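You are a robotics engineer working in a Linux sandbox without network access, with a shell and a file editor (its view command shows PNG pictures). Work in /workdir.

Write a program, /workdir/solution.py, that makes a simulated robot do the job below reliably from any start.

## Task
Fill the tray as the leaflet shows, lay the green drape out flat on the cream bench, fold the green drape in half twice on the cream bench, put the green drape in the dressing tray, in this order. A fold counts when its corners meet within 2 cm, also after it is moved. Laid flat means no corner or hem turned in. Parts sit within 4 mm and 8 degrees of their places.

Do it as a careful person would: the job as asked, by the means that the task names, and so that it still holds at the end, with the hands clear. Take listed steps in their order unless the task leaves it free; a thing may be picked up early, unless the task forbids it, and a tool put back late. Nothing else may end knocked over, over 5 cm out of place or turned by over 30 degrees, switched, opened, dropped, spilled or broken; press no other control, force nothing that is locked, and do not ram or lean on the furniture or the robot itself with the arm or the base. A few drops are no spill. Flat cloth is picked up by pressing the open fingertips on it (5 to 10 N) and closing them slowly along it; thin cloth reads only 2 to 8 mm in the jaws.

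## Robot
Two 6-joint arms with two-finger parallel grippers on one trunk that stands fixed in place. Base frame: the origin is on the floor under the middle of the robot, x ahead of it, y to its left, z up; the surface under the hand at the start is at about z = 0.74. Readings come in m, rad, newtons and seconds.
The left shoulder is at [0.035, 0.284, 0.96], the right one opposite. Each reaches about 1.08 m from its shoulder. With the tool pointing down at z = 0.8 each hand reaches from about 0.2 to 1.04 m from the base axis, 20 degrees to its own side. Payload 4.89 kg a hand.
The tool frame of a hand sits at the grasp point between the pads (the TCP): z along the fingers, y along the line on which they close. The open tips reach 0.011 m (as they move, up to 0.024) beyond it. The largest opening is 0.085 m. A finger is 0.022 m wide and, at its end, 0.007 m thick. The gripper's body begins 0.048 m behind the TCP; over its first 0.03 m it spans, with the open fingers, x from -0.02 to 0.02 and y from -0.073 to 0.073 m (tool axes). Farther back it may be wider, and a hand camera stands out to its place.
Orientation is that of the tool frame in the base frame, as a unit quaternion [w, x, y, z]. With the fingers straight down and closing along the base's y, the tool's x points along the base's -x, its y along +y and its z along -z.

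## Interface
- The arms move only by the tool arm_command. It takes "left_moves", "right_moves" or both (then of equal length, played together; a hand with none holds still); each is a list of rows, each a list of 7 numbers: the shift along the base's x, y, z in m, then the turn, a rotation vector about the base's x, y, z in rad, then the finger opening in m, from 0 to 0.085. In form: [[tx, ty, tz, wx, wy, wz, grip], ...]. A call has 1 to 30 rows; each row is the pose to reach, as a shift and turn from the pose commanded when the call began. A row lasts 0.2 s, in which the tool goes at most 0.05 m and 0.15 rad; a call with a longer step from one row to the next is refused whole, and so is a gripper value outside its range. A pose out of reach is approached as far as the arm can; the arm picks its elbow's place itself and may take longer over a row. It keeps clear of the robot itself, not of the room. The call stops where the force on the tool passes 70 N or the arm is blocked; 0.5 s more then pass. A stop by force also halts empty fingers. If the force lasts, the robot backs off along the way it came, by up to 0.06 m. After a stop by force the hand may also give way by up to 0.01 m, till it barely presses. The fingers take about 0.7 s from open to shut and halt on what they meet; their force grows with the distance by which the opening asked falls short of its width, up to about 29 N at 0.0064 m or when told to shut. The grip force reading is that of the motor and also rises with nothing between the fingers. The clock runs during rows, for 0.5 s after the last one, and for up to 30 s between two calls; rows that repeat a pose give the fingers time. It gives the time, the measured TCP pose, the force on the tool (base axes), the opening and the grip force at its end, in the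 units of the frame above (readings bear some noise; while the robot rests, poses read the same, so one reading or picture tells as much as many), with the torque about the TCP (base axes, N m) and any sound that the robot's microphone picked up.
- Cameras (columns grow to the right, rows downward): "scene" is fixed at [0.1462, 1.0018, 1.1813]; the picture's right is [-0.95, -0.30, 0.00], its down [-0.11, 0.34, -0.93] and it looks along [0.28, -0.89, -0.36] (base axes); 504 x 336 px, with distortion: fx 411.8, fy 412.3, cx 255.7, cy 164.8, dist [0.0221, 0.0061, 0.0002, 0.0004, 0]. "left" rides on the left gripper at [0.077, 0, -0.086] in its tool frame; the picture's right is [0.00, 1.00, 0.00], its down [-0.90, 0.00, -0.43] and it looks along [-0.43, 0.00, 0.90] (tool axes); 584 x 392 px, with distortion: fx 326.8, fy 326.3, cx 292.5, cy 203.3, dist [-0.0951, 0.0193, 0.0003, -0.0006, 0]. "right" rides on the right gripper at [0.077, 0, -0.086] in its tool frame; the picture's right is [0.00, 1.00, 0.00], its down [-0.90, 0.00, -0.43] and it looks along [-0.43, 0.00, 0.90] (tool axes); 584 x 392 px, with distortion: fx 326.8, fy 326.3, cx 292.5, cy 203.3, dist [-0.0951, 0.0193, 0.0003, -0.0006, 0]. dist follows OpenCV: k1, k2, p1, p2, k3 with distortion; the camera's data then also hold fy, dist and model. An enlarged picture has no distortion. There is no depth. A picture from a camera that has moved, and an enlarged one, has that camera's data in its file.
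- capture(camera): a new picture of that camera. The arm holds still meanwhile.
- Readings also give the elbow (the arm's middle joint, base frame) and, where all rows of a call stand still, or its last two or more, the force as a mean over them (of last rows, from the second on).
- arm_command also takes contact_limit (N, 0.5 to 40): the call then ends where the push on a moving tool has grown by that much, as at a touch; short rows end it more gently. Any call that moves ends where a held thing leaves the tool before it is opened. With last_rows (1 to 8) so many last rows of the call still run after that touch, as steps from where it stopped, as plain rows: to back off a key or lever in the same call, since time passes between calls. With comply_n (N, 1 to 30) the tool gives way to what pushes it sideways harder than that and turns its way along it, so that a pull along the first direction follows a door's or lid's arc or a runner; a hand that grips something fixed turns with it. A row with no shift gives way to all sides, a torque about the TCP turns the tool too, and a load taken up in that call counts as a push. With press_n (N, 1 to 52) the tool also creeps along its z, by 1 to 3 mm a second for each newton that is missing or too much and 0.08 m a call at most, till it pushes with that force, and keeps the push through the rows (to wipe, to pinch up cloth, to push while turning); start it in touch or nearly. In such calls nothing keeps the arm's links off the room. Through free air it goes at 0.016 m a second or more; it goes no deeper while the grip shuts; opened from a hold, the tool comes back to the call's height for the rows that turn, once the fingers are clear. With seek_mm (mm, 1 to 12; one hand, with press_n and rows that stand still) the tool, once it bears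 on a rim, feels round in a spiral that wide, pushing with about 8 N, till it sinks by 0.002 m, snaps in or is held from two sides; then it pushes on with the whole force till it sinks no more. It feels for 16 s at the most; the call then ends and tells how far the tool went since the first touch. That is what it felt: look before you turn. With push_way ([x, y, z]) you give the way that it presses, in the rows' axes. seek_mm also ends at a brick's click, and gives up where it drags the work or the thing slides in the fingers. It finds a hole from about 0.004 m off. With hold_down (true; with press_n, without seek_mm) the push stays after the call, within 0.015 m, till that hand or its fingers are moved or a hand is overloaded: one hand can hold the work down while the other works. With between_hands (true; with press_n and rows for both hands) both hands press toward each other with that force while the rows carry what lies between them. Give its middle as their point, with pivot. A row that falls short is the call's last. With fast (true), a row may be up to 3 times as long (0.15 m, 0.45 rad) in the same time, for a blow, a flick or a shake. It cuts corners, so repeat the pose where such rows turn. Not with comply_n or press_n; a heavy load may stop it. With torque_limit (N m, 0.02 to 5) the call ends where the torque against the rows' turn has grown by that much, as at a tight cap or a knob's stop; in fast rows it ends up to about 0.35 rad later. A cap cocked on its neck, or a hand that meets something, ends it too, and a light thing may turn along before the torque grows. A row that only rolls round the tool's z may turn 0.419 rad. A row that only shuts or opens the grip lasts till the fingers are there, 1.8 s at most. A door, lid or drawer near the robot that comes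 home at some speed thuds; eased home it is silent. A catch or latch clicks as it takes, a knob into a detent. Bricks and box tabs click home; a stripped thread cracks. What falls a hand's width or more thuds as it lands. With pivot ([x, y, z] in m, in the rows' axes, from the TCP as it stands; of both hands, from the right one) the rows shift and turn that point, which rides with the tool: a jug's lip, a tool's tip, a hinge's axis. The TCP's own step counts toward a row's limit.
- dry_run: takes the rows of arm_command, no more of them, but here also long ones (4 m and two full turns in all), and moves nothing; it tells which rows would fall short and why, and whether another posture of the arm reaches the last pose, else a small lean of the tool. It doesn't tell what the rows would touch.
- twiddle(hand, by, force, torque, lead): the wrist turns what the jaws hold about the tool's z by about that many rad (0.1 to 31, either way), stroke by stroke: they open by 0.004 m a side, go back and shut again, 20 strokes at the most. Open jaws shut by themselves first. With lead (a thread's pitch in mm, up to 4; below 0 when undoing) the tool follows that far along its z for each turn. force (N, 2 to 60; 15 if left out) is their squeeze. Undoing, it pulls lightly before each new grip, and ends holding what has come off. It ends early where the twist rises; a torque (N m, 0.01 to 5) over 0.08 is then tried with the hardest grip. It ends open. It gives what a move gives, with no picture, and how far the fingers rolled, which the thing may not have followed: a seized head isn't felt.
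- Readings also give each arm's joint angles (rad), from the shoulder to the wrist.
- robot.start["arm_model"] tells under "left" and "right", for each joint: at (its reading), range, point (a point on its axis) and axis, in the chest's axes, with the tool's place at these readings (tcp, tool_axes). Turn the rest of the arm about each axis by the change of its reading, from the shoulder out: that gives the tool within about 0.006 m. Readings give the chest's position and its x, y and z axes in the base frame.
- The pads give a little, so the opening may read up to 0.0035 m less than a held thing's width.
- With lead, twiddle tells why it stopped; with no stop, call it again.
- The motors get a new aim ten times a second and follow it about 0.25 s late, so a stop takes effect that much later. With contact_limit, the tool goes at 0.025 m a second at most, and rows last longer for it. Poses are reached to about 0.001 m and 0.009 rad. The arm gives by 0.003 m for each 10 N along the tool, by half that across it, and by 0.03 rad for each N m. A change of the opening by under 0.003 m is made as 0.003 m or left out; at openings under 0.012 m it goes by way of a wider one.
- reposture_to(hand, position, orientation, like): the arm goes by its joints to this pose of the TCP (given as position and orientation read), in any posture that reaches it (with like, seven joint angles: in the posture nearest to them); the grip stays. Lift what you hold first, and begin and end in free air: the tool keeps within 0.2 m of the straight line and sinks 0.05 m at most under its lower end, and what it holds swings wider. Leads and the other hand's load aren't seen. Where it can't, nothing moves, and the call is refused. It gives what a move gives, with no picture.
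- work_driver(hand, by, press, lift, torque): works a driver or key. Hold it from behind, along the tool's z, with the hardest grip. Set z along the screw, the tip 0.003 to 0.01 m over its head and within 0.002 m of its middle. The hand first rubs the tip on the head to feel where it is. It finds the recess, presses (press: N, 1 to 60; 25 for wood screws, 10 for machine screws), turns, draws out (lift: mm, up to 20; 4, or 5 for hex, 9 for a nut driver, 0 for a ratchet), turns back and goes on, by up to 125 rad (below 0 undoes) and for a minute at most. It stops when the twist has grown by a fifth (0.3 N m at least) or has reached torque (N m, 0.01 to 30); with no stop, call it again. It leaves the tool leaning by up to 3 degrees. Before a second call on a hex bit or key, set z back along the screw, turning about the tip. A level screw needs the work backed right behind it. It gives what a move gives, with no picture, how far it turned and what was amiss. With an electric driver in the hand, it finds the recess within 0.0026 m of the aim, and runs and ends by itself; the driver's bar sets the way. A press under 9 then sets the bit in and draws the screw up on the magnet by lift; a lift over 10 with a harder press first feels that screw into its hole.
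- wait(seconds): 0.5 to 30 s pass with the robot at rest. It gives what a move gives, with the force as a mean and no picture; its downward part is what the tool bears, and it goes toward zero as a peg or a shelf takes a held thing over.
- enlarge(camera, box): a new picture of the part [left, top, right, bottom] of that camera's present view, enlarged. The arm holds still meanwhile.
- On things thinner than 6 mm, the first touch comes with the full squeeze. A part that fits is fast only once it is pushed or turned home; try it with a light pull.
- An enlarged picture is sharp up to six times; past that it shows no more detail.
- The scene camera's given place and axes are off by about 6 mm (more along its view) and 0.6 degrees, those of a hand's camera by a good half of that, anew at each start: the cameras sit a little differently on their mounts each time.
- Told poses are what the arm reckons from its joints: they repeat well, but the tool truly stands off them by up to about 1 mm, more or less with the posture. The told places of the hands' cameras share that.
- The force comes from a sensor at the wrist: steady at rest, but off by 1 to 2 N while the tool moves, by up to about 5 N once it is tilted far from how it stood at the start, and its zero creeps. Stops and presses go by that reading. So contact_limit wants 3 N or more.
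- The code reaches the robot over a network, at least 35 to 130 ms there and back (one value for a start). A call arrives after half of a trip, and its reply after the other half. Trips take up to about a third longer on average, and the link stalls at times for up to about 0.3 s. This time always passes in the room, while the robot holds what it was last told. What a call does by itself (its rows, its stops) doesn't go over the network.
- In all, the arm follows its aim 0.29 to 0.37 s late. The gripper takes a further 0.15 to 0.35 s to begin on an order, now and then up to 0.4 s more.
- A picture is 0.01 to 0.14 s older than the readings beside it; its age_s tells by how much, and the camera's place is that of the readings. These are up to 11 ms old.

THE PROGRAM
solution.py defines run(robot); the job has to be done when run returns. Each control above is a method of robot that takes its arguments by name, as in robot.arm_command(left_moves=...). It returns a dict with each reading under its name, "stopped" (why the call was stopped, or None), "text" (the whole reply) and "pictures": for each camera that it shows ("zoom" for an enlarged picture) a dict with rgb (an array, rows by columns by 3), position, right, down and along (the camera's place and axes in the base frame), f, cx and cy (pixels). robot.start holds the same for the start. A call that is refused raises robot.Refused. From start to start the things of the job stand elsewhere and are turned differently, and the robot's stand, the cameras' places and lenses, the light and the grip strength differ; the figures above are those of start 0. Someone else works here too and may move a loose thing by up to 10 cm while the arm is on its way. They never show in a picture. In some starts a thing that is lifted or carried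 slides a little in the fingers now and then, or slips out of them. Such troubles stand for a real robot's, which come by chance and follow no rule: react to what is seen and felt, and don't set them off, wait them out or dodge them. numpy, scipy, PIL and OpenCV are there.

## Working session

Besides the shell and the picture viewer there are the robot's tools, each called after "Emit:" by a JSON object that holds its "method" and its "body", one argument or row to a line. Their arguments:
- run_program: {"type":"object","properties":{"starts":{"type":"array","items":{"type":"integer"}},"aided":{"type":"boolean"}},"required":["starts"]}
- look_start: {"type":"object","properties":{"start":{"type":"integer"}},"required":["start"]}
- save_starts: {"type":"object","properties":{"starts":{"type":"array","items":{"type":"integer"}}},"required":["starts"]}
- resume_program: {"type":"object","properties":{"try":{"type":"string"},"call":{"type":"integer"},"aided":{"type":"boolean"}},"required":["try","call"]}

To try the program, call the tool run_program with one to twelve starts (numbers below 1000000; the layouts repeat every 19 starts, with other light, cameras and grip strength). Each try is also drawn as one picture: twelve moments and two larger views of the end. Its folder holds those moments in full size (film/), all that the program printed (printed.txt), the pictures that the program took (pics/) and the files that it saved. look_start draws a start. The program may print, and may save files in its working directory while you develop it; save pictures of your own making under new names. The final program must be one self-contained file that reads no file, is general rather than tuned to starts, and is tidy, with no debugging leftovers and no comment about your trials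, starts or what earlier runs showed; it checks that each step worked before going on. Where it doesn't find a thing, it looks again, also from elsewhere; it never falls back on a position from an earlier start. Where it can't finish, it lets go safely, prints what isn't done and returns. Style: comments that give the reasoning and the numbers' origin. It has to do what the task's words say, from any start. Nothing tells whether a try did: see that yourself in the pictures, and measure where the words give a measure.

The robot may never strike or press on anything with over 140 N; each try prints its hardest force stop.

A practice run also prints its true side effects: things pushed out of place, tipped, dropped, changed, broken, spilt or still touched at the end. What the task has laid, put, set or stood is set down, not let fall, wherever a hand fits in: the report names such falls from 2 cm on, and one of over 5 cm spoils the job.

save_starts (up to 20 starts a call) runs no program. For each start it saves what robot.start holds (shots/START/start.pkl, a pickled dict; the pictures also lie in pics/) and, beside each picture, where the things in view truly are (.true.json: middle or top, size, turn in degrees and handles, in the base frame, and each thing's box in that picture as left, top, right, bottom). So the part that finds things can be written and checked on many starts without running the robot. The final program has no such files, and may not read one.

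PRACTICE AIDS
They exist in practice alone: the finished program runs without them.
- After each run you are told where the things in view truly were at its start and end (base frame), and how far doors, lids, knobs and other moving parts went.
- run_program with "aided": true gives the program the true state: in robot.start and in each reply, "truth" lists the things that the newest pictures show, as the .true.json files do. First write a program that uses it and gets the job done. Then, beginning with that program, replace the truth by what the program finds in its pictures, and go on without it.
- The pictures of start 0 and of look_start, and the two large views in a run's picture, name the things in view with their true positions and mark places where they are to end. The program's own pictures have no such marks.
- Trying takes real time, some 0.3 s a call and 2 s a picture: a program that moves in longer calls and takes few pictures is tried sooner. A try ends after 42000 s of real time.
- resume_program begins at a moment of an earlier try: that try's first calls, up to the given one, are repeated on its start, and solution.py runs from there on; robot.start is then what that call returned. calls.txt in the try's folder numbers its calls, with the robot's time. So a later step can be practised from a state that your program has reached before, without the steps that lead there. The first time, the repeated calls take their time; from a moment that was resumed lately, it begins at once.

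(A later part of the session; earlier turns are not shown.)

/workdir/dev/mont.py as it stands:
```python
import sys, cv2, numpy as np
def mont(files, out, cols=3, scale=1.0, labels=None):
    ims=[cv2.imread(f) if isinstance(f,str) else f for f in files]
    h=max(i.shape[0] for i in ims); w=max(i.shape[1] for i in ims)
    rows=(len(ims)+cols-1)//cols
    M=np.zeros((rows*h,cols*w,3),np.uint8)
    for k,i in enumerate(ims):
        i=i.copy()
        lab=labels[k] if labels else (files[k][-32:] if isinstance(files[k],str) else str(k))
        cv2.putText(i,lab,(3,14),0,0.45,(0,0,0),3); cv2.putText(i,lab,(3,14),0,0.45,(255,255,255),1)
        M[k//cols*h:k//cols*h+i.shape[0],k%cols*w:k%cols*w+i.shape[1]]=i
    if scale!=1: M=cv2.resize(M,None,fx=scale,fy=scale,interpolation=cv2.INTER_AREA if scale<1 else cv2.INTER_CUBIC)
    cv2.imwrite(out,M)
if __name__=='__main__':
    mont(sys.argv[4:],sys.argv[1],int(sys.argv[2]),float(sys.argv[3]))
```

Emit:
{"method": "run_program", "body": {
  "starts": [217,218,219,220,221,222,223,224,225,226,227,228]
}}

```text
start 217: the program ran to its end; ended at 1235 s after 656 calls; force stops 0; side effects: none; picture: runs/077_start217/film.png
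truly, at the start (base frame, m): steel gallipot middle [0.563, 0.042, 0.76], turned 68.0 degrees; steel gallipot middle [0.539, -0.19, 0.76], turned 112.0 degrees; small iodine vial middle [0.552, -0.042, 0.779], turned -107.0 degrees; small spirit vial middle [0.534, -0.306, 0.779], turned 164.0 degrees; capped suture tube middle [0.499, -0.391, 0.778], turned -130.0 degrees; green drape middle [0.751, 0.179, 0.759], its own corners [[0.721, 0.19, 0.741], [0.663, 0.083, 0.741], [0.805, 0.194, 0.741], [0.801, 0.321, 0.741]], 26% lying open; cream bench top [0.823, 0.021, 0.74], turned -90.0 degrees; dressing tray top [0.723, -0.164, 0.744], turned -90.0 degrees; dressing tray middle [0.723, -0.224, 0.751], turned -90.0 degrees; leaflet middle [0.986, -0.192, 0.873], turned -94.0 degrees
truly, at the end (base frame, m): steel gallipot middle [0.715, -0.337, 0.764], turned 3.0 degrees; steel gallipot middle [0.635, -0.337, 0.764], turned 112.0 degrees; small iodine vial middle [0.805, -0.329, 0.783], turned -108.0 degrees; small spirit vial middle [0.806, -0.39, 0.783], turned 135.0 degrees; capped suture tube middle [0.675, -0.397, 0.782], turned -130.0 degrees; green drape middle [0.725, -0.16, 0.747], its own corners [[0.632, -0.254, 0.751], [0.628, -0.252, 0.747], [0.633, -0.251, 0.745], [0.636, -0.256, 0.751]], 26% lying open; cream bench top [0.823, 0.021, 0.74], turned -90.0 degrees; dressing tray top [0.723, -0.164, 0.744], turned -90.0 degrees; dressing tray middle [0.723, -0.224, 0.751], turned -90.0 degrees; folded teal scrub top middle [0.678, 0.856, 0.769], turned -89.0 degrees
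Drape (heap): it lies 25% open
Drape (kite): it lies 37% open
Drape (open): it lies 68% open
Drape (open): it lies 91% open
Trying again: the fingers did not take the cloth as they should
Drape (open): it lies 91% open
Trying again: the fingers did not take the cloth as they should
Drape (open): it lies 90% open
Trying again: the fingers did not take the cloth as they should
Drape (open): it lies 91% open
Drape (open): it lies 95% open
Drape (open): it lies 92% open
Drape (open): it is sheared by -0.008
Drape (open): it lies 98% open
Drape (open): neat
Drape (halved): neat
Trying again: the fingers did not take the cloth as they should
Drape (halved): its edges are not even
Drape (halved): neat
Trying again: the fingers did not take the cloth as they should
Drape (halved): its edges are not even
Drape (open): it lies 47% open
Drape (open): it is sheared by 0.004
Drape (open): it lies 98% open
Drape (open): neat
Drape (halved): neat
Drape (quartered): neat
Drape (packed): neat
The tray is filled and holds the folded drape.

start 218: the program ran to its end; ended at 618 s after 318 calls; force stops 0; side effects: none; picture: runs/077_start218/film.png
truly, at the start (base frame, m): steel gallipot middle [0.55, 0.109, 0.76], turned 178.0 degrees; steel gallipot middle [0.506, -0.066, 0.76], turned -47.0 degrees; small iodine vial middle [0.53, -0.286, 0.779], turned -87.0 degrees; small spirit vial middle [0.524, -0.367, 0.779], turned -137.0 degrees; capped suture tube middle [0.471, -0.181, 0.778], turned 142.0 degrees; green drape middle [0.792, 0.314, 0.759], its own corners [[0.761, 0.328, 0.741], [0.665, 0.262, 0.741], [0.854, 0.296, 0.742], [0.937, 0.405, 0.749]], 25% lying open; cream bench top [0.823, 0.071, 0.74], turned -90.0 degrees; dressing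 tray top [0.723, -0.114, 0.744], turned -90.0 degrees; dressing tray middle [0.723, -0.174, 0.751], turned -90.0 degrees
truly, at the end (base frame, m): steel gallipot middle [0.635, -0.287, 0.764], turned 180.0 degrees; steel gallipot middle [0.715, -0.287, 0.764], turned -50.0 degrees; small iodine vial middle [0.806, -0.279, 0.783], turned -117.0 degrees; small spirit vial middle [0.805, -0.341, 0.783], turned -137.0 degrees; capped suture tube middle [0.676, -0.346, 0.782], turned 137.0 degrees; green drape middle [0.717, -0.107, 0.747], its own corners [[0.609, -0.187, 0.747], [0.611, -0.186, 0.745], [0.616, -0.191, 0.745], [0.614, -0.188, 0.749]], 26% lying open; cream bench top [0.823, 0.071, 0.74], turned -90.0 degrees; dressing tray top [0.723, -0.114, 0.744], turned -90.0 degrees; dressing tray middle [0.723, -0.174, 0.751], turned -90.0 degrees
Drape (heap): it lies 24% open
Drape (kite): it lies 47% open
Trying again: the fingers did not take the cloth as they should
Drape (kite): it lies 47% open
Drape (open): it lies 68% open
Drape (open): it is sheared by 0.004
Drape (open): neat
Drape (halved): neat
Drape (quartered): neat
Drape (packed): neat
The tray is filled and holds the folded drape.

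start 219: the program ran to its end; ended at 681 s after 366 calls; force stops 0; side effects: none; picture: runs/077_start219/film.png
truly, at the start (base frame, m): steel gallipot middle [0.632, 0.044, 0.76], turned 167.0 degrees; steel gallipot middle [0.551, -0.04, 0.76], turned 41.0 degrees; small iodine vial middle [0.591, -0.208, 0.779], turned 27.0 degrees; small spirit vial middle [0.542, -0.281, 0.779], turned 98.0 degrees; capped suture tube middle [0.633, -0.485, 0.778], turned -138.0 degrees; green drape middle [0.728, 0.221, 0.759], its own corners [[0.693, 0.229, 0.741], [0.605, 0.156, 0.741], [0.788, 0.227, 0.741], [0.855, 0.33, 0.741]], 25% lying open; cream bench top [0.873, 0.021, 0.74], turned -90.0 degrees; dressing tray top [0.773, -0.164, 0.744], turned -90.0 degrees; dressing tray middle [0.773, -0.224, 0.751], turned -90.0 degrees
truly, at the end (base frame, m): steel gallipot middle [0.766, -0.336, 0.764], turned -157.0 degrees; steel gallipot middle [0.687, -0.335, 0.764], turned 41.0 degrees; small iodine vial middle [0.855, -0.329, 0.783], turned 27.0 degrees; small spirit vial middle [0.857, -0.39, 0.783], turned 98.0 degrees; capped suture tube middle [0.727, -0.395, 0.782], turned -170.0 degrees; green drape middle [0.772, -0.159, 0.747], its own corners [[0.666, -0.243, 0.747], [0.668, -0.243, 0.746], [0.673, -0.246, 0.745], [0.68, -0.247, 0.75]], 26% lying open; cream bench top [0.873, 0.021, 0.74], turned -90.0 degrees; dressing tray top [0.776, -0.164, 0.744], turned -90.0 degrees; dressing tray middle [0.775, -0.224, 0.751], turned -90.0 degrees
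Drape (heap): it lies 24% open
Drape (kite): it lies 45% open
Trying again: the fingers did not take the cloth as they should
Drape (kite): it lies 44% open
Drape (open): it lies 60% open
Drape (open): it lies 96% open
Drape (open): neat
Drape (halved): neat
Drape (quartered): neat
Drape (packed): neat
The tray is filled and holds the folded drape.

start 220: the program ran to its end; ended at 810 s after 447 calls; force stops 0; side effects: none; picture: runs/077_start220/film.png
truly, at the start (base frame, m): steel gallipot middle [0.431, -0.102, 0.76], turned 106.0 degrees; steel gallipot middle [0.43, -0.22, 0.76], turned -153.0 degrees; small iodine vial middle [0.491, -0.577, 0.779], turned 115.0 degrees; small spirit vial middle [0.488, 0.017, 0.779], turned 5.0 degrees; capped suture tube middle [0.44, -0.325, 0.778], turned 85.0 degrees; green drape middle [0.611, 0.233, 0.762], its own corners [[0.576, 0.243, 0.741], [0.535, 0.129, 0.741], [0.673, 0.241, 0.741], [0.669, 0.36, 0.746]], 25% lying open; cream bench top [0.723, -0.079, 0.74], turned -90.0 degrees; dressing tray top [0.623, -0.264, 0.744], turned -90.0 degrees; dressing tray middle [0.623, -0.324, 0.751], turned -90.0 degrees; leaflet middle [0.919, -0.354, 0.873], turned -94.0 degrees
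truly, at the end (base frame, m): steel gallipot middle [0.614, -0.436, 0.764], turned 136.0 degrees; steel gallipot middle [0.535, -0.436, 0.764], turned -153.0 degrees; small iodine vial middle [0.705, -0.428, 0.783], turned 56.0 degrees; small spirit vial middle [0.705, -0.489, 0.783], turned 5.0 degrees; capped suture tube middle [0.575, -0.495, 0.782], turned 85.0 degrees; green drape middle [0.619, -0.251, 0.748], its own corners [[0.523, -0.341, 0.745], [0.531, -0.34, 0.75], [0.517, -0.338, 0.748], [0.516, -0.342, 0.747]], 26% lying open; cream bench top [0.723, -0.079, 0.74], turned -90.0 degrees; dressing tray top [0.623, -0.264, 0.744], turned -90.0 degrees; dressing tray middle [0.623, -0.324, 0.751], turned -90.0 degrees; folded teal scrub top middle [0.574, 0.746, 0.749], turned -91.0 degrees
Trying again: the fingers missed the first gallipot
Drape (heap): it lies 23% open
Drape (kite): it lies 49% open
Drape (open): it lies 75% open
Drape (open): it lies 90% open
Drape (open): it is sheared by 0.005
Drape (open): it is sheared by 0.004
Drape (open): neat
Drape (halved): neat
Drape (quartered): neat
Trying again: the fingers did not take the cloth as they should
Drape (quartered): neat
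Trying again: the fingers did not take the cloth as they should
Drape (quartered): neat
Drape (packed): neat
The tray is filled and holds the folded drape.

start 221: the program ran to its end; ended at 1428 s after 735 calls; force stops 0; side effects: none; picture: runs/077_start221/film.png
truly, at the start (base frame, m): steel gallipot middle [0.572, 0.138, 0.76], turned -59.0 degrees; steel gallipot middle [0.498, -0.043, 0.76], turned -148.0 degrees; small iodine vial middle [0.508, -0.358, 0.779], turned -26.0 degrees; small spirit vial middle [0.541, -0.259, 0.779], turned 47.0 degrees; capped suture tube middle [0.535, -0.203, 0.778], turned 141.0 degrees; green drape middle [0.768, 0.276, 0.759], its own corners [[0.731, 0.294, 0.741], [0.702, 0.167, 0.741], [0.809, 0.306, 0.741], [0.783, 0.422, 0.743]], 25% lying open; cream bench top [0.823, 0.021, 0.74], turned -90.0 degrees; dressing tray top [0.723, -0.164, 0.744], turned -90.0 degrees; dressing tray middle [0.723, -0.224, 0.751], turned -90.0 degrees
truly, at the end (base frame, m): steel gallipot middle [0.714, -0.337, 0.764], turned -59.0 degrees; steel gallipot middle [0.635, -0.337, 0.764], turned -148.0 degrees; small iodine vial middle [0.805, -0.329, 0.783], turned -26.0 degrees; small spirit vial middle [0.804, -0.39, 0.783], turned 78.0 degrees; capped suture tube middle [0.675, -0.397, 0.782], turned 141.0 degrees; green drape middle [0.717, -0.159, 0.747], its own corners [[0.619, -0.245, 0.745], [0.615, -0.239, 0.749], [0.613, -0.243, 0.75], [0.619, -0.245, 0.757]], 26% lying open; cream bench top [0.823, 0.021, 0.74], turned -90.0 degrees; dressing tray top [0.723, -0.164, 0.744], turned -90.0 degrees; dressing tray middle [0.723, -0.224, 0.751], turned -90.0 degrees; folded teal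 scrub top middle [0.678, 0.856, 0.769], turned -89.0 degrees
Drape (heap): it lies 24% open
Drape (kite): it lies 46% open
Drape (open): it lies 45% open
Drape (open): it lies 76% open
Drape (open): it lies 87% open
Trying again: the fingers did not take the cloth as they should
Drape (open): it lies 88% open
Drape (open): it lies 90% open
Drape (open): it lies 99% open
Drape (open): it lies 98% open
Drape (open): it is sheared by -0.006
Drape (open): it is sheared by 0.010
Drape (open): it lies 99% open
Trying again: the load slipped out of the fingers
Drape (heap): it lies 19% open
Drape (kite): it lies 36% open
Drape (open): it lies 53% open
Drape (open): it lies 43% open
Drape (kite): it lies 49% open
Drape (open): it lies 69% open
Drape (open): it lies 92% open
Drape (open): it is sheared by -0.006
Drape (open): it is sheared by 0.005
Drape (open): neat
Drape (halved): neat
Drape (quartered): neat
Drape (packed): neat
The tray is filled and holds the folded drape.

start 222: the program ran to its end; ended at 359 s after 229 calls; force stops 0; side effects: drape is still touched; picture: runs/077_start222/film.png
truly, at the start (base frame, m): steel gallipot middle [0.59, 0.136, 0.76], turned -71.0 degrees; steel gallipot middle [0.524, -0.213, 0.76], turned -111.0 degrees; small iodine vial middle [0.541, -0.072, 0.779], turned 180.0 degrees; small spirit vial middle [0.606, -0.468, 0.779], turned 3.0 degrees; capped suture tube middle [0.52, -0.414, 0.778], turned 144.0 degrees; green drape middle [0.741, 0.296, 0.759], its own corners [[0.703, 0.31, 0.741], [0.649, 0.202, 0.741], [0.809, 0.31, 0.741], [0.792, 0.441, 0.741]], 25% lying open; cream bench top [0.823, 0.021, 0.74], turned -90.0 degrees; dressing tray top [0.723, -0.164, 0.744], turned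 -90.0 degrees; dressing tray middle [0.723, -0.224, 0.751], turned -90.0 degrees
truly, at the end (base frame, m): steel gallipot middle [0.635, -0.337, 0.764], turned -71.0 degrees; steel gallipot middle [0.715, -0.337, 0.764], turned -106.0 degrees; small iodine vial middle [0.805, -0.33, 0.783], turned 174.0 degrees; small spirit vial middle [0.805, -0.391, 0.783], turned -87.0 degrees; capped suture tube middle [0.676, -0.397, 0.782], turned 144.0 degrees; green drape middle [0.74, 0.027, 0.797], its own corners [[0.724, -0.066, 0.745], [0.723, -0.028, 0.761], [0.706, 0.114, 0.741], [0.857, 0.066, 0.944]], 28% lying open; cream bench top [0.823, 0.021, 0.74], turned -90.0 degrees; dressing tray top [0.723, -0.164, 0.744], turned -90.0 degrees; leaflet middle [0.993, -0.088, 0.873], turned -88.0 degrees; dressing tray middle [0.723, -0.224, 0.751], turned -90.0 degrees
t lies 50% open
Trying again: an arm cannot get there
Trying again: an arm cannot get there
Trying again: an arm cannot get there
Trying again: an arm cannot get there
Trying again: an arm cannot get there
Trying again: an arm cannot get there
Trying again: an arm cannot get there
Trying again: an arm cannot get there
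Trying again: an arm cannot get there
Trying again: an arm cannot get there
Trying again: an arm cannot get there
Trying again: an arm cannot get there
Trying again: an arm cannot get there
Trying again: an arm cannot get there
Trying again: an arm cannot get there
Trying again: an arm cannot get there
Trying again: an arm cannot get there
Trying again: an arm cannot get there
Trying again: an arm cannot get there
Trying again: an arm cannot get there
Trying again: an arm cannot get there
Trying again: an arm cannot get there
Trying again: an arm cannot get there
Trying again: an arm cannot get there
Trying again: an arm cannot get there
Trying again: an arm cannot get there
Trying again: an arm cannot get there
Trying again: an arm cannot get there
Trying again: an arm cannot get there
Trying again: an arm cannot get there
Trying again: an arm cannot get there
Trying again: an arm cannot get there
Trying again: an arm cannot get there
Trying again: an arm cannot get there
Trying again: an arm cannot get there
Trying again: an arm cannot get there
Trying again: an arm cannot get there
Trying again: an arm cannot get there
Trying again: an arm cannot get there
Trying again: an arm cannot get there
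Trying again: an arm cannot get there
Trying again: an arm cannot get there
Trying again: an arm cannot get there
Trying again: an arm cannot get there
Trying again: an arm cannot get there
Trying again: an arm cannot get there
Trying again: an arm cannot get there
Trying again: an arm cannot get there
Trying again: an arm cannot get there
Trying again: an arm cannot get there
Trying again: an arm cannot get there
Trying again: an arm cannot get there
Trying again: an arm cannot get there
Trying again: an arm cannot get there
Trying again: an arm cannot get there
Trying again: an arm cannot get there
Trying again: an arm cannot get there
Trying again: an arm cannot get there
Trying again: an arm cannot get there
Trying again: an arm cannot get there
Trying again: an arm cannot get there
Trying again: an arm cannot get there
Trying again: an arm cannot get there
Trying again: an arm cannot get there
Not done: the drape does not lie folded in the tray

start 223: the program ran to its end; ended at 1847 s after 969 calls; force stops 0; side effects: none; picture: runs/077_start223/film.png
truly, at the start (base frame, m): steel gallipot middle [0.555, 0.014, 0.76], turned -87.0 degrees; steel gallipot middle [0.534, -0.113, 0.76], turned -171.0 degrees; small iodine vial middle [0.59, -0.22, 0.779], turned -134.0 degrees; small spirit vial middle [0.581, -0.381, 0.779], turned 108.0 degrees; capped suture tube middle [0.671, -0.559, 0.778], turned 95.0 degrees; green drape middle [0.775, 0.186, 0.759], its own corners [[0.744, 0.192, 0.741], [0.673, 0.105, 0.741], [0.831, 0.192, 0.741], [0.82, 0.318, 0.741]], 24% lying open; cream bench top [0.873, -0.079, 0.74], turned -90.0 degrees; dressing tray top [0.773, -0.264, 0.744], turned -90.0 degrees; dressing tray middle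 [0.773, -0.324, 0.751], turned -90.0 degrees
truly, at the end (base frame, m): steel gallipot middle [0.765, -0.434, 0.764], turned -88.0 degrees; steel gallipot middle [0.684, -0.433, 0.764], turned -171.0 degrees; small iodine vial middle [0.854, -0.428, 0.783], turned -135.0 degrees; small spirit vial middle [0.855, -0.489, 0.783], turned 113.0 degrees; capped suture tube middle [0.725, -0.493, 0.782], turned 5.0 degrees; green drape middle [0.779, -0.257, 0.748], its own corners [[0.686, -0.349, 0.745], [0.689, -0.351, 0.753], [0.68, -0.35, 0.75], [0.68, -0.346, 0.749]], 25% lying open; cream bench top [0.873, -0.079, 0.74], turned -90.0 degrees; dressing tray top [0.774, -0.262, 0.744], turned -90.0 degrees; folded teal scrub top middle [0.728, 0.756, 0.769], turned -89.0 degrees; dressing tray middle [0.773, -0.322, 0.751], turned -90.0 degrees; folded teal scrub top middle [0.724, 0.746, 0.749], turned -91.0 degrees
Drape (heap): it lies 23% open
Drape (kite): it lies 45% open
Drape (open): it lies 54% open
Drape (open): it lies 83% open
Drape (open): it lies 92% open
Trying again: the fingers did not take the cloth as they should
Drape (open): it lies 92% open
Drape (open): it is sheared by 0.003
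Drape (open): it is sheared by 0.003
Trying again: the fingers did not take the cloth as they should
Drape (open): neat
Drape (halved): neat
Drape (quartered): neat
Drape (packed): its corners are 0.021 apart
Drape (kite): it lies 31% open
Trying again: the fingers did not take the cloth as they should
Drape (kite): it lies 28% open
Drape (open): it lies 28% open
Drape (kite): it lies 33% open
Drape (open): it lies 31% open
Drape (kite): it lies 25% open
Drape (open): it lies 83% open
Drape (open): it is sheared by -0.007
Trying again: the fingers did not take the cloth as they should
Drape (open): a corner stands 0.023 high
Trying again: the fingers did not take the cloth as they should
Drape (open): it lies 96% open
Drape (open): it lies 95% open
Drape (open): it lies 96% open
Drape (open): it lies 97% open
Drape (open): a corner stands 0.015 high
Drape (open): it is sheared by 0.005
Drape (open): neat
Drape (halved): neat
Drape (quartered): neat
Drape (packed): neat
The tray is filled and holds the folded drape.

start 224: the program ran to its end; ended at 3059 s after 1580 calls; force stops 0; side effects: none; picture: runs/077_start224/film.png
truly, at the start (base frame, m): steel gallipot middle [0.661, 0.134, 0.76], turned 99.0 degrees; steel gallipot middle [0.571, 0.036, 0.76], turned -15.0 degrees; small iodine vial middle [0.643, -0.364, 0.779], turned -12.0 degrees; small spirit vial middle [0.548, -0.232, 0.779], turned -40.0 degrees; capped suture tube middle [0.521, -0.031, 0.778], turned -88.0 degrees; green drape middle [0.714, 0.385, 0.759], its own corners [[0.682, 0.391, 0.741], [0.645, 0.272, 0.741], [0.753, 0.401, 0.741], [0.783, 0.532, 0.75]], 25% lying open; cream bench top [0.873, 0.121, 0.74], turned -90.0 degrees; dressing tray top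 [0.773, -0.064, 0.744], turned -90.0 degrees; dressing tray middle [0.773, -0.124, 0.751], turned -90.0 degrees
truly, at the end (base frame, m): steel gallipot middle [0.765, -0.236, 0.764], turned 39.0 degrees; steel gallipot middle [0.683, -0.236, 0.764], turned 17.0 degrees; small iodine vial middle [0.854, -0.229, 0.783], turned -73.0 degrees; small spirit vial middle [0.854, -0.29, 0.783], turned -40.0 degrees; capped suture tube middle [0.725, -0.296, 0.782], turned -88.0 degrees; green drape middle [0.712, 0.299, 0.742], its own corners [[0.902, 0.107, 0.744], [0.916, 0.472, 0.741], [0.531, 0.505, 0.741], [0.512, 0.11, 0.743]], 98% lying open; cream bench top [0.873, 0.121, 0.74], turned -90.0 degrees; dressing tray top [0.773, -0.064, 0.744], turned -90.0 degrees; dressing tray middle [0.773, -0.124, 0.751], turned -90.0 degrees
ying again: the fingers did not take the cloth as they should
Drape (quartered): neat
Trying again: the fingers did not take the cloth as they should
Drape (quartered): neat
Trying again: the fingers did not take the cloth as they should
Drape (quartered): neat
Drape (packed): its corners are 0.032 apart
Drape (kite): it lies 30% open
Trying again: the fingers did not take the cloth as they should
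Drape (kite): it lies 30% open
Drape (open): it lies 46% open
Drape (kite): it lies 31% open
Drape (open): it lies 35% open
Drape (kite): it lies 48% open
Drape (open): it lies 45% open
Drape (open): neat
Drape (halved): neat
Drape (quartered): its corners are 0.020 apart
Drape (quartered): neat
Trying again: the fingers did not take the cloth as they should
Drape (quartered): neat
Trying again: the fingers did not take the cloth as they should
Drape (quartered): neat
Trying again: the fingers did not take the cloth as they should
Drape (quartered): neat
Trying again: the fingers did not take the cloth as they should
Drape (quartered): it cannot be gripped
Drape (kite): it lies 48% open
Drape (open): it lies 36% open
Drape (kite): it lies 47% open
Drape (open): it lies 41% open
Trying again: the fingers did not take the cloth as they should
Drape (heap): it lies 42% open
Trying again: the fingers did not take the cloth as they should
Drape (heap): it lies 41% open
Drape (kite): it lies 47% open
Trying again: the fingers did not take the cloth as they should
Drape (kite): it lies 46% open
Drape (open): it lies 59% open
Drape (open): it lies 85% open
Drape (open): neat
Drape (halved): neat
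Trying again: the fingers did not take the cloth as they should
Drape (halved): its edges are not even
Trying again: the load slipped out of the fingers
Drape (heap): it lies 17% open
Drape (kite): it lies 35% open
Drape (open): it lies 47% open
Trying again: an arm cannot get there
Drape (open): it lies 47% open
Trying again: an arm cannot get there
Drape (open): it lies 47% open
Trying again: an arm cannot get there
Drape (open): it lies 47% open
Trying again: an arm cannot get there
Drape (open): it cannot be gripped
Trying again: the fingers did not take the cloth as they should
Drape (heap): it lies 47% open
Drape (kite): it lies 35% open
Trying again: the fingers did not take the cloth as they should
Drape (kite): it lies 34% open
Drape (open): it lies 65% open
Drape (open): it lies 94% open
Drape (open): it lies 97% open
Not done: the drape does not lie folded in the tray

start 225: the program ran to its end; ended at 2002 s after 1067 calls; force stops 0; side effects: none; picture: runs/077_start225/film.png
truly, at the start (base frame, m): steel gallipot middle [0.604, 0.097, 0.76], turned 107.0 degrees; steel gallipot middle [0.539, -0.127, 0.76], turned 37.0 degrees; small iodine vial middle [0.591, -0.233, 0.779], turned 74.0 degrees; small spirit vial middle [0.592, -0.327, 0.779], turned 146.0 degrees; capped suture tube middle [0.558, -0.425, 0.778], turned 32.0 degrees; green drape middle [0.796, 0.28, 0.759], its own corners [[0.767, 0.298, 0.741], [0.683, 0.207, 0.741], [0.845, 0.278, 0.741], [0.877, 0.404, 0.741]], 25% lying open; cream bench top [0.873, 0.021, 0.74], turned -90.0 degrees; dressing tray top [0.773, -0.164, 0.744], turned -90.0 degrees; dressing tray middle [0.773, -0.224, 0.751], turned -90.0 degrees
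truly, at the end (base frame, m): steel gallipot middle [0.764, -0.336, 0.764], turned 105.0 degrees; steel gallipot middle [0.686, -0.336, 0.764], turned 37.0 degrees; small iodine vial middle [0.856, -0.329, 0.783], turned 100.0 degrees; small spirit vial middle [0.855, -0.389, 0.783], turned 146.0 degrees; capped suture tube middle [0.726, -0.396, 0.782], turned 29.0 degrees; green drape middle [0.775, -0.16, 0.748], its own corners [[0.68, -0.254, 0.745], [0.675, -0.248, 0.746], [0.673, -0.248, 0.748], [0.683, -0.253, 0.751]], 26% lying open; cream bench top [0.873, 0.021, 0.74], turned -90.0 degrees; dressing tray top [0.773, -0.164, 0.744], turned -90.0 degrees; dressing tray middle [0.773, -0.224, 0.751], turned -90.0 degrees
Trying again: the fingers missed the first gallipot
Drape (heap): it lies 23% open
Drape (kite): it lies 35% open
Drape (open): it lies 41% open
Drape (open): it lies 85% open
Drape (open): it lies 93% open
Drape (open): it lies 96% open
Trying again: the fingers did not take the cloth as they should
Drape (open): it lies 96% open
Trying again: the load slipped out of the fingers
Drape (heap): it lies 21% open
Drape (kite): it lies 33% open
Drape (open): it lies 33% open
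Trying again: the load slipped out of the fingers
Drape (heap): it lies 18% open
Drape (kite): it lies 33% open
Drape (open): it lies 24% open
Drape (kite): it lies 30% open
Drape (open): it lies 24% open
Drape (kite): it lies 29% open
Drape (open): it lies 24% open
Trying again: the fingers did not take the cloth as they should
Drape (heap): it lies 23% open
Drape (kite): it lies 24% open
Drape (open): it lies 26% open
Drape (kite): it lies 35% open
Drape (open): it lies 27% open
Trying again: an arm cannot get there
Drape (open): it lies 27% open
Trying again: an arm cannot get there
Drape (open): it lies 27% open
Trying again: an arm cannot get there
Drape (open): it lies 27% open
Trying again: an arm cannot get there
Drape (open): it cannot be gripped
Drape (kite): it lies 36% open
Drape (open): it lies 41% open
Drape (kite): it lies 42% open
Trying again: the fingers did not take the cloth as they should
Drape (kite): it lies 41% open
Drape (open): it lies 50% open
Drape (open): it lies 84% open
Trying again: the fingers did not take the cloth as they should
Drape (open): it lies 83% open
Drape (open): a corner stands 0.022 high
Trying again: the fingers did not take the cloth as they should
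Drape (open): it lies 95% open
Drape (open): it lies 95% open
Drape (open): neat
Drape (halved): neat
Drape (quartered): neat
Drape (packed): neat
The tray is filled and holds the folded drape.

start 226: the program ran to its end; ended at 1284 s after 839 calls; force stops 0; side effects: none; picture: runs/077_start226/film.png
truly, at the start (base frame, m): steel gallipot middle [0.552, 0.171, 0.76], turned -110.0 degrees; steel gallipot middle [0.459, -0.171, 0.76], turned 11.0 degrees; small iodine vial middle [0.475, 0.172, 0.779], turned -68.0 degrees; small spirit vial middle [0.5, -0.247, 0.779], turned 64.0 degrees; capped suture tube middle [0.483, -0.379, 0.778], turned -42.0 degrees; green drape middle [0.646, 0.365, 0.759], its own corners [[0.615, 0.372, 0.741], [0.579, 0.252, 0.742], [0.694, 0.397, 0.741], [0.658, 0.511, 0.741]], 24% lying open; cream bench top [0.773, 0.121, 0.74], turned -90.0 degrees; dressing tray top [0.673, -0.064, 0.744], turned -90.0 degrees; dressing tray middle [0.673, -0.124, 0.751], turned -90.0 degrees
truly, at the end (base frame, m): steel gallipot middle [0.742, -0.547, 0.764], turned -107.0 degrees; steel gallipot middle [0.661, -0.55, 0.764], turned 44.0 degrees; small iodine vial middle [0.833, -0.538, 0.783], turned -131.0 degrees; small spirit vial middle [0.834, -0.598, 0.783], turned 64.0 degrees; capped suture tube middle [0.705, -0.608, 0.782], turned -43.0 degrees; green drape middle [0.646, 0.365, 0.759], its own corners [[0.615, 0.372, 0.741], [0.579, 0.252, 0.742], [0.694, 0.397, 0.741], [0.658, 0.511, 0.741]], 24% lying open; cream bench top [0.773, 0.121, 0.74], turned -90.0 degrees; dressing tray top [0.745, -0.375, 0.744], turned -88.0 degrees; dressing tray middle [0.747, -0.435, 0.751], turned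 -88.0 degrees
Trying again: the drape is not to be seen whole
Trying again: the drape is not to be seen whole
Trying again: the drape is not to be seen whole
Trying again: the drape is not to be seen whole
Trying again: the drape is not to be seen whole
Trying again: the drape is not to be seen whole
Trying again: the drape is not to be seen whole
Trying again: the drape is not to be seen whole
Trying again: the drape is not to be seen whole
Trying again: the drape is not to be seen whole
Trying again: the drape is not to be seen whole
Trying again: the drape is not to be seen whole
Trying again: the drape is not to be seen whole
Trying again: the drape is not to be seen whole
Trying again: the drape is not to be seen whole
Trying again: the drape is not to be seen whole
Trying again: the drape is not to be seen whole
Trying again: the drape is not to be seen whole
Trying again: the drape is not to be seen whole
Trying again: the drape is not to be seen whole
Trying again: the drape is not to be seen whole
Trying again: the drape is not to be seen whole
Trying again: the drape is not to be seen whole
Trying again: the drape is not to be seen whole
Trying again: the drape is not to be seen whole
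Trying again: the drape is not to be seen whole
Trying again: the drape is not to be seen whole
Trying again: the drape is not to be seen whole
Trying again: the drape is not to be seen whole
Trying again: the drape is not to be seen whole
Trying again: the drape is not to be seen whole
Trying again: the drape is not to be seen whole
Trying again: the drape is not to be seen whole
Trying again: the drape is not to be seen whole
Trying again: the drape is not to be seen whole
Trying again: the drape is not to be seen whole
Trying again: the drape is not to be seen whole
Trying again: the drape is not to be seen whole
Trying again: the drape is not to be seen whole
Trying again: the drape is not to be seen whole
Trying again: the drape is not to be seen whole
Trying again: the drape is not to be seen whole
Trying again: the drape is not to be seen whole
Trying again: the drape is not to be seen whole
Trying again: the drape is not to be seen whole
Trying again: the drape is not to be seen whole
Trying again: the drape is not to be seen whole
Trying again: the drape is not to be seen whole
Trying again: the drape is not to be seen whole
Trying again: the drape is not to be seen whole
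Trying again: the drape is not to be seen whole
Not done: the drape does not lie folded in the tray

start 227: the program ran to its end; ended at 672 s after 367 calls; force stops 0; side effects: none; picture: runs/077_start227/film.png
truly, at the start (base frame, m): steel gallipot middle [0.48, -0.016, 0.76], turned 55.0 degrees; steel gallipot middle [0.481, -0.232, 0.76], turned -99.0 degrees; small iodine vial middle [0.423, -0.435, 0.779], turned 113.0 degrees; small spirit vial middle [0.465, -0.313, 0.779], turned 127.0 degrees; capped suture tube middle [0.457, -0.531, 0.778], turned 26.0 degrees; green drape middle [0.729, 0.155, 0.757], its own corners [[0.701, 0.182, 0.741], [0.603, 0.114, 0.741], [0.78, 0.138, 0.741], [0.832, 0.289, 0.747]], 30% lying open; cream bench top [0.773, -0.079, 0.74], turned -90.0 degrees; dressing tray top [0.673, -0.264, 0.744], turned -90.0 degrees; dressing tray middle [0.673, -0.324, 0.751], turned -90.0 degrees
truly, at the end (base frame, m): steel gallipot middle [0.585, -0.436, 0.764], turned 55.0 degrees; steel gallipot middle [0.663, -0.436, 0.764], turned -128.0 degrees; small iodine vial middle [0.755, -0.429, 0.783], turned 113.0 degrees; small spirit vial middle [0.755, -0.489, 0.783], turned 127.0 degrees; capped suture tube middle [0.624, -0.496, 0.782], turned 26.0 degrees; green drape middle [0.674, -0.258, 0.747], its own corners [[0.586, -0.353, 0.748], [0.572, -0.344, 0.747], [0.573, -0.348, 0.747], [0.577, -0.344, 0.745]], 27% lying open; cream bench top [0.773, -0.079, 0.74], turned -90.0 degrees; dressing tray top [0.673, -0.264, 0.744], turned -90.0 degrees; dressing tray middle [0.673, -0.324, 0.751], turned -90.0 degrees; folded teal scrub top middle [0.628, 0.756, 0.769], turned -89.0 degrees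; folded teal scrub top middle [0.624, 0.746, 0.749], turned -91.0 degrees
Drape (heap): it lies 29% open
Drape (kite): it lies 39% open
Drape (open): it lies 71% open
Drape (open): it lies 80% open
Trying again: the fingers did not take the cloth as they should
Drape (open): it lies 79% open
Drape (open): it lies 76% open
Drape (open): neat
Drape (halved): neat
Drape (quartered): neat
Drape (packed): neat
The tray is filled and holds the folded drape.

start 228: the program ran to its end; ended at 318 s after 229 calls; force stops 0; side effects: drape is still touched; picture: runs/077_start228/film.png
truly, at the start (base frame, m): steel gallipot middle [0.43, -0.166, 0.76], turned 42.0 degrees; steel gallipot middle [0.464, -0.307, 0.76], turned -86.0 degrees; small iodine vial middle [0.644, -0.007, 0.779], turned -84.0 degrees; small spirit vial middle [0.484, -0.41, 0.779], turned 13.0 degrees; capped suture tube middle [0.47, -0.565, 0.778], turned -139.0 degrees; green drape middle [0.643, 0.198, 0.761], its own corners [[0.613, 0.203, 0.741], [0.556, 0.103, 0.741], [0.687, 0.202, 0.741], [0.689, 0.344, 0.741]], 22% lying open; cream bench top [0.773, -0.079, 0.74], turned -90.0 degrees; dressing tray top [0.673, -0.264, 0.744], turned -90.0 degrees; dressing tray middle [0.673, -0.324, 0.751], turned -90.0 degrees
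truly, at the end (base frame, m): steel gallipot middle [0.586, -0.437, 0.764], turned 42.0 degrees; steel gallipot middle [0.664, -0.437, 0.764], turned -85.0 degrees; small iodine vial middle [0.756, -0.429, 0.783], turned -84.0 degrees; small spirit vial middle [0.755, -0.489, 0.783], turned 12.0 degrees; capped suture tube middle [0.626, -0.495, 0.782], turned -139.0 degrees; green drape middle [0.687, 0.043, 0.864], its own corners [[0.576, 0.001, 1.048], [0.503, 0.096, 0.741], [0.668, 0.127, 0.742], [0.818, -0.041, 0.957]], 24% lying open; cream bench top [0.773, -0.079, 0.74], turned -90.0 degrees; dressing tray top [0.673, -0.264, 0.744], turned -90.0 degrees; leaflet middle [0.931, -0.386, 0.873], turned -88.0 degrees; dressing tray middle [0.673, -0.324, 0.751], turned -90.0 degrees
annot get there
Trying again: an arm cannot get there
Trying again: an arm cannot get there
Trying again: an arm cannot get there
Trying again: an arm cannot get there
Trying again: an arm cannot get there
Trying again: an arm cannot get there
Trying again: an arm cannot get there
Trying again: an arm cannot get there
Trying again: an arm cannot get there
Trying again: an arm cannot get there
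Trying again: an arm cannot get there
Trying again: an arm cannot get there
Trying again: an arm cannot get there
Trying again: an arm cannot get there
Trying again: an arm cannot get there
Trying again: an arm cannot get there
Trying again: an arm cannot get there
Trying again: an arm cannot get there
Trying again: an arm cannot get there
Trying again: an arm cannot get there
Trying again: an arm cannot get there
Trying again: an arm cannot get there
Trying again: an arm cannot get there
Trying again: an arm cannot get there
Trying again: an arm cannot get there
Trying again: an arm cannot get there
Trying again: an arm cannot get there
Trying again: an arm cannot get there
Trying again: an arm cannot get there
Trying again: an arm cannot get there
Trying again: an arm cannot get there
Trying again: an arm cannot get there
Trying again: an arm cannot get there
Trying again: an arm cannot get there
Trying again: an arm cannot get there
Trying again: an arm cannot get there
Trying again: an arm cannot get there
Trying again: an arm cannot get there
Trying again: an arm cannot get there
Trying again: an arm cannot get there
Trying again: an arm cannot get there
Trying again: an arm cannot get there
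Trying again: an arm cannot get there
Trying again: an arm cannot get there
Trying again: an arm cannot get there
Trying again: an arm cannot get there
Trying again: an arm cannot get there
Trying again: an arm cannot get there
Trying again: an arm cannot get there
Trying again: an arm cannot get there
Trying again: an arm cannot get there
Trying again: an arm cannot get there
Trying again: an arm cannot get there
Trying again: an arm cannot get there
Trying again: an arm cannot get there
Trying again: an arm cannot get there
Trying again: an arm cannot get there
Trying again: an arm cannot get there
Trying again: an arm cannot get there
Trying again: an arm cannot get there
Trying again: an arm cannot get there
Trying again: an arm cannot get there
Trying again: an arm cannot get there
Trying again: an arm cannot get there
Not done: the drape does not lie folded in the tray
```

```bash
cd /workdir; for s in 222 228 226; do echo == $s; uniq -c runs/077_start$s/printed.txt | head -14; done; echo == 224; uniq -c runs/077_start224/printed.txt | head -24; ls runs/077_start222 runs/077_start222/film; sed -n '135,175p' runs/077_start222/calls.txt | tr '\n' ';'; echo; sed -n '135,175p' runs/077_start228/calls.txt | tr '\n' ';'; ls runs/077_start222/pics | tail -30 | tr '\n' ' '
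```

```text
== 222
      1 Drape (heap): it lies 24% open
      1 Drape (kite): it lies 39% open
      1 Drape (open): it lies 50% open
     64 Trying again: an arm cannot get there
      1 Not done: the drape does not lie folded in the tray
== 228
      1 Drape (heap): it lies 22% open
      1 Drape (kite): it lies 38% open
      1 Drape (open): it lies 40% open
     66 Trying again: an arm cannot get there
      1 Not done: the drape does not lie folded in the tray
== 226
      1 Trying again: the hole for the iodine vial is not where it was
     63 Trying again: the drape is not to be seen whole
      1 Not done: the drape does not lie folded in the tray
== 224
      1 Trying again: the fingers missed the second gallipot
      1 Drape (heap): it lies 25% open
      1 Trying again: the fingers did not take the cloth as they should
      1 Drape (heap): it lies 25% open
      1 Drape (kite): it lies 41% open
      1 Drape (open): it lies 36% open
      1 Drape (open): it lies 49% open
      1 Drape (open): it lies 91% open
      1 Drape (open): it is sheared by 0.007
      1 Drape (open): it lies 98% open
      1 Drape (open): it is sheared by 0.005
      1 Drape (open): a corner stands 0.018 high
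      1 Drape (open): it is sheared by 0.005
      1 Drape (open): it lies 98% open
      1 Drape (open): neat
      1 Drape (halved): neat
      1 Drape (quartered): neat
      1 Trying again: the fingers did not take the cloth as they should
      1 Drape (quartered): neat
      1 Trying again: the fingers did not take the cloth as they should
      1 Drape (quartered): neat
      1 Trying again: the fingers did not take the cloth as they should
      1 Drape (quartered): neat
      1 Drape (packed): its corners are 0.032 apart
runs/077_start222:
calls.txt
film
film.png
pics
printed.txt
solution.py

runs/077_start222/film:
00_0s.png
01_19s.png
02_46s.png
03_64s.png
04_87s.png
05_106s.png
06_135s.png
07_160s.png
08_200s.png
09_248s.png
10_309s.png
11_359s.png
135 231.8 s arm_command;136 237.1 s arm_command;137 238.5 s wait;138 241.6 s arm_command;139 248.4 s arm_command;140 249.7 s arm_command;141 252.9 s arm_command;142 254.0 s arm_command;143 255.0 s arm_command;144 257.0 s arm_command;145 260.1 s arm_command;146 263.3 s arm_command;147 263.4 s capture;148 263.7 s dry_run;149 267.4 s arm_command;150 267.6 s capture;151 267.7 s capture;152 270.0 s arm_command;153 272.1 s arm_command;154 273.0 s arm_command;155 274.1 s arm_command;156 275.1 s arm_command;157 276.2 s arm_command;158 277.2 s arm_command;159 278.4 s arm_command;160 279.3 s arm_command;161 280.4 s arm_command;162 289.8 s arm_command;163 290.7 s arm_command;164 292.7 s arm_command;165 293.6 s arm_command;166 294.6 s arm_command;167 295.6 s arm_command;168 296.5 s arm_command;169 297.5 s arm_command;170 298.4 s arm_command;171 299.4 s arm_command;172 300.3 s arm_command;173 301.3 s arm_command;174 302.2 s arm_command;175 303.2 s arm_command;
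135 220.8 s arm_command;136 221.7 s arm_command;137 225.2 s arm_command;138 226.2 s arm_command;139 231.4 s arm_command;140 232.7 s wait;141 235.1 s arm_command;142 242.0 s arm_command;143 243.3 s arm_command;144 245.4 s arm_command;145 246.5 s arm_command;146 247.4 s arm_command;147 249.3 s arm_command;148 252.4 s arm_command;149 255.5 s arm_command;150 255.6 s capture;151 255.8 s dry_run;152 255.8 s dry_run;153 255.9 s dry_run;154 260.0 s arm_command;155 260.1 s capture;156 260.1 s capture;157 262.4 s arm_command;158 264.1 s arm_command;159 265.2 s arm_command;160 266.2 s arm_command;161 267.3 s arm_command;162 272.8 s arm_command;163 273.7 s arm_command;164 275.8 s arm_command;165 276.7 s arm_command;166 277.6 s arm_command;167 278.6 s arm_command;168 279.2 s arm_command;169 280.0 s arm_command;170 280.6 s arm_command;171 281.2 s arm_command;172 282.0 s arm_command;173 282.6 s arm_command;174 283.2 s arm_command;175 283.8 s arm_command;107_right.json 107_right.png 111_left.json 111_left.png 113_left.json 113_left.png 115_left.json 115_left.png 118_left.json 118_left.png 121_left.json 121_left.png 126_left.json 126_left.png 141_right.json 141_right.png 149_left.json 149_left.png 151_left.json 151_left.png 155_right.json 155_right.png 156_left.json 156_left.png 179_left.json 179_left.png 182_right.json 182_right.png 183_left.json 183_left.png 
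```

View /workdir/runs/077_start222/film.png

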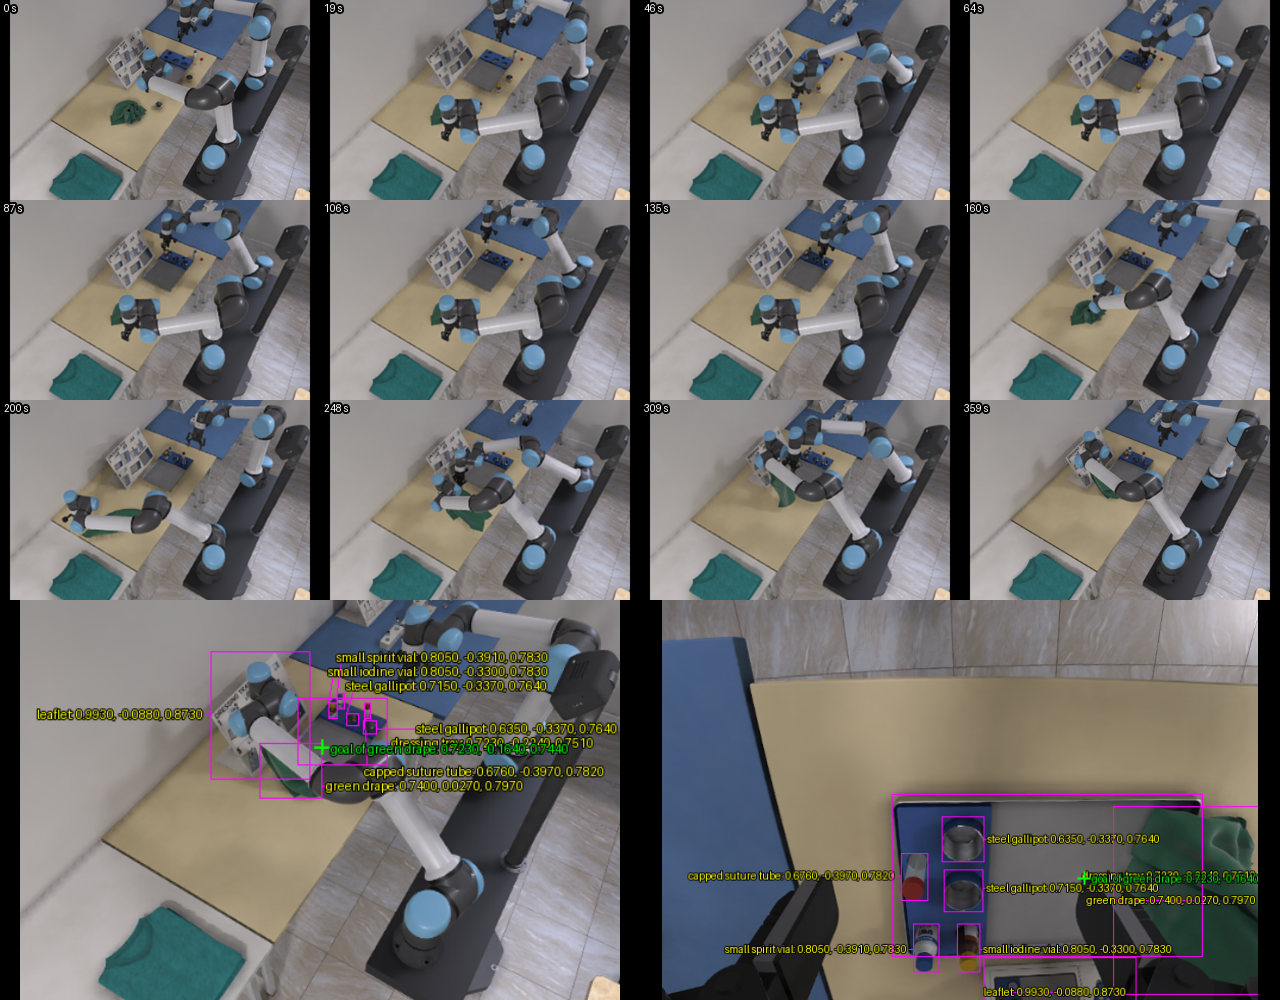

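View /workdir/runs/077_start226/film.png

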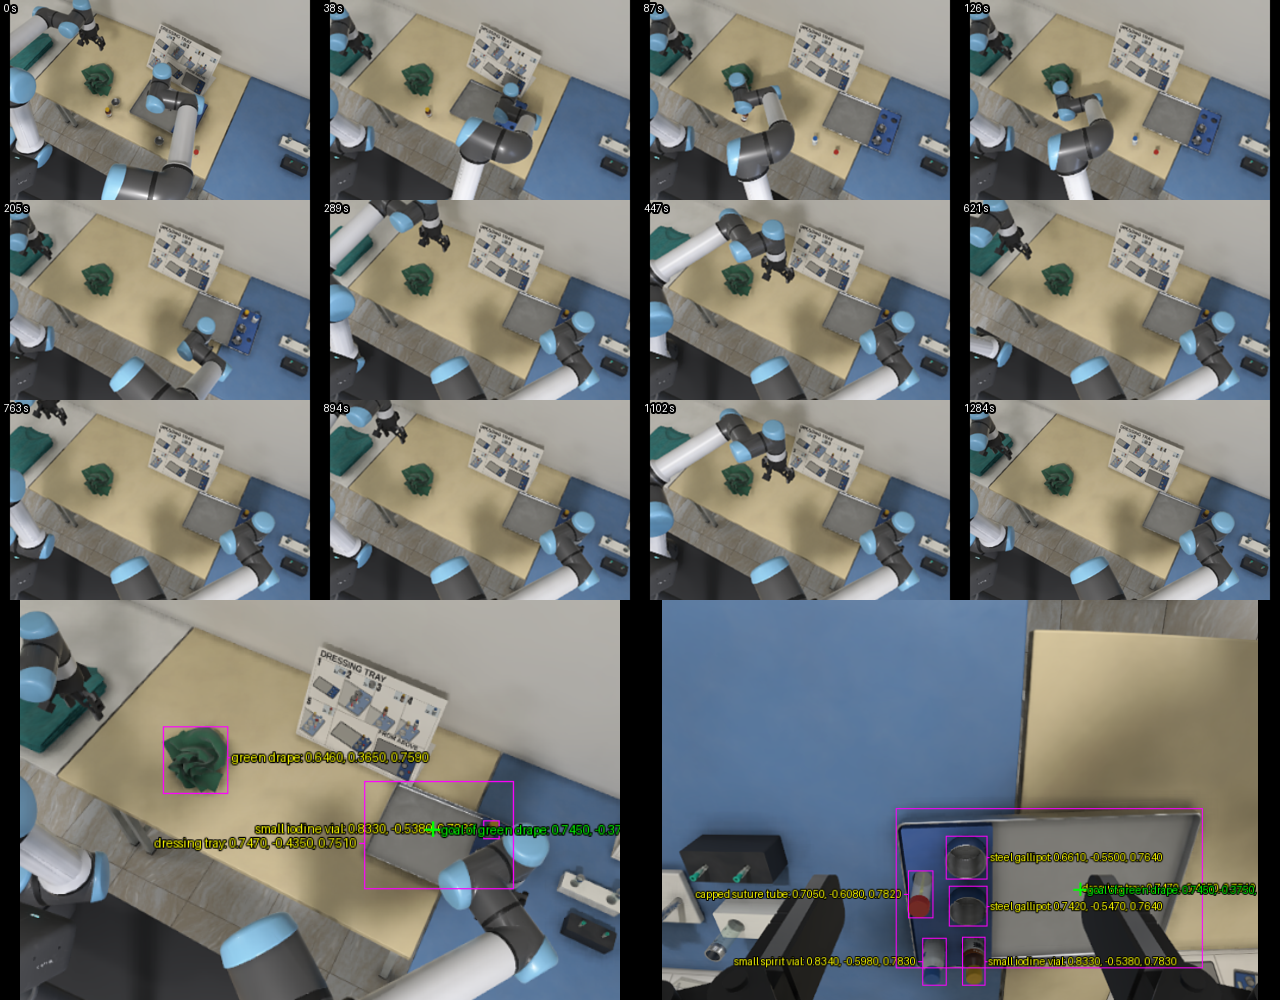

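```bash
cd /workdir && sed -n '1,62p' runs/077_start226/calls.txt | awk '{printf "%s:%s%s ",$1,$2,substr($4,1,1)}'; echo; ls runs/077_start226/pics/*.png | head -26 | xargs -n1 basename | tr '\n' ' '; python3 dev/mont.py out/m226.png 4 0.55 $(ls runs/077_start226/pics/*right.png | sed -n '7,22p')
```

```text
1:2.3a 2:4.4a 3:4.5c 4:7.2a 5:7.3c 6:10.1a 7:10.1c 8:13.2a 9:13.3c 10:17.6a 11:17.7c 12:18.7a 13:18.8c 14:21.9a 15:22.0c 16:23.0a 17:27.4a 18:29.7a 19:32.6a 20:32.7c 21:34.1a 22:36.5a 23:37.8a 24:38.9a 25:41.1a 26:41.2c 27:43.6a 28:43.6c 29:47.2a 30:47.3c 31:49.1a 32:53.5a 33:55.6a 34:58.0a 35:58.0c 36:59.8a 37:62.2a 38:63.5a 39:64.8a 40:66.1a 41:66.2c 42:68.3a 43:68.4c 44:71.4a 45:71.5c 46:72.5a 47:76.4a 48:77.9a 49:79.4a 50:81.9a 51:82.0c 52:85.3a 53:86.2a 54:87.4a 55:88.9a 56:89.8a 57:93.4a 58:93.5c 59:96.1a 60:96.2c 61:98.8a 62:98.9c 
000_left.png 000_right.png 000_scene.png 003_right.png 006_right.png 008_right.png 011_right.png 013_right.png 016_right.png 018_right.png 025_right.png 032_right.png 035_right.png 037_right.png 044_right.png 051_right.png 054_right.png 056_right.png 064_right.png 073_right.png 075_right.png 078_right.png 080_right.png 083_right.png 085_right.png 088_right.png 
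```

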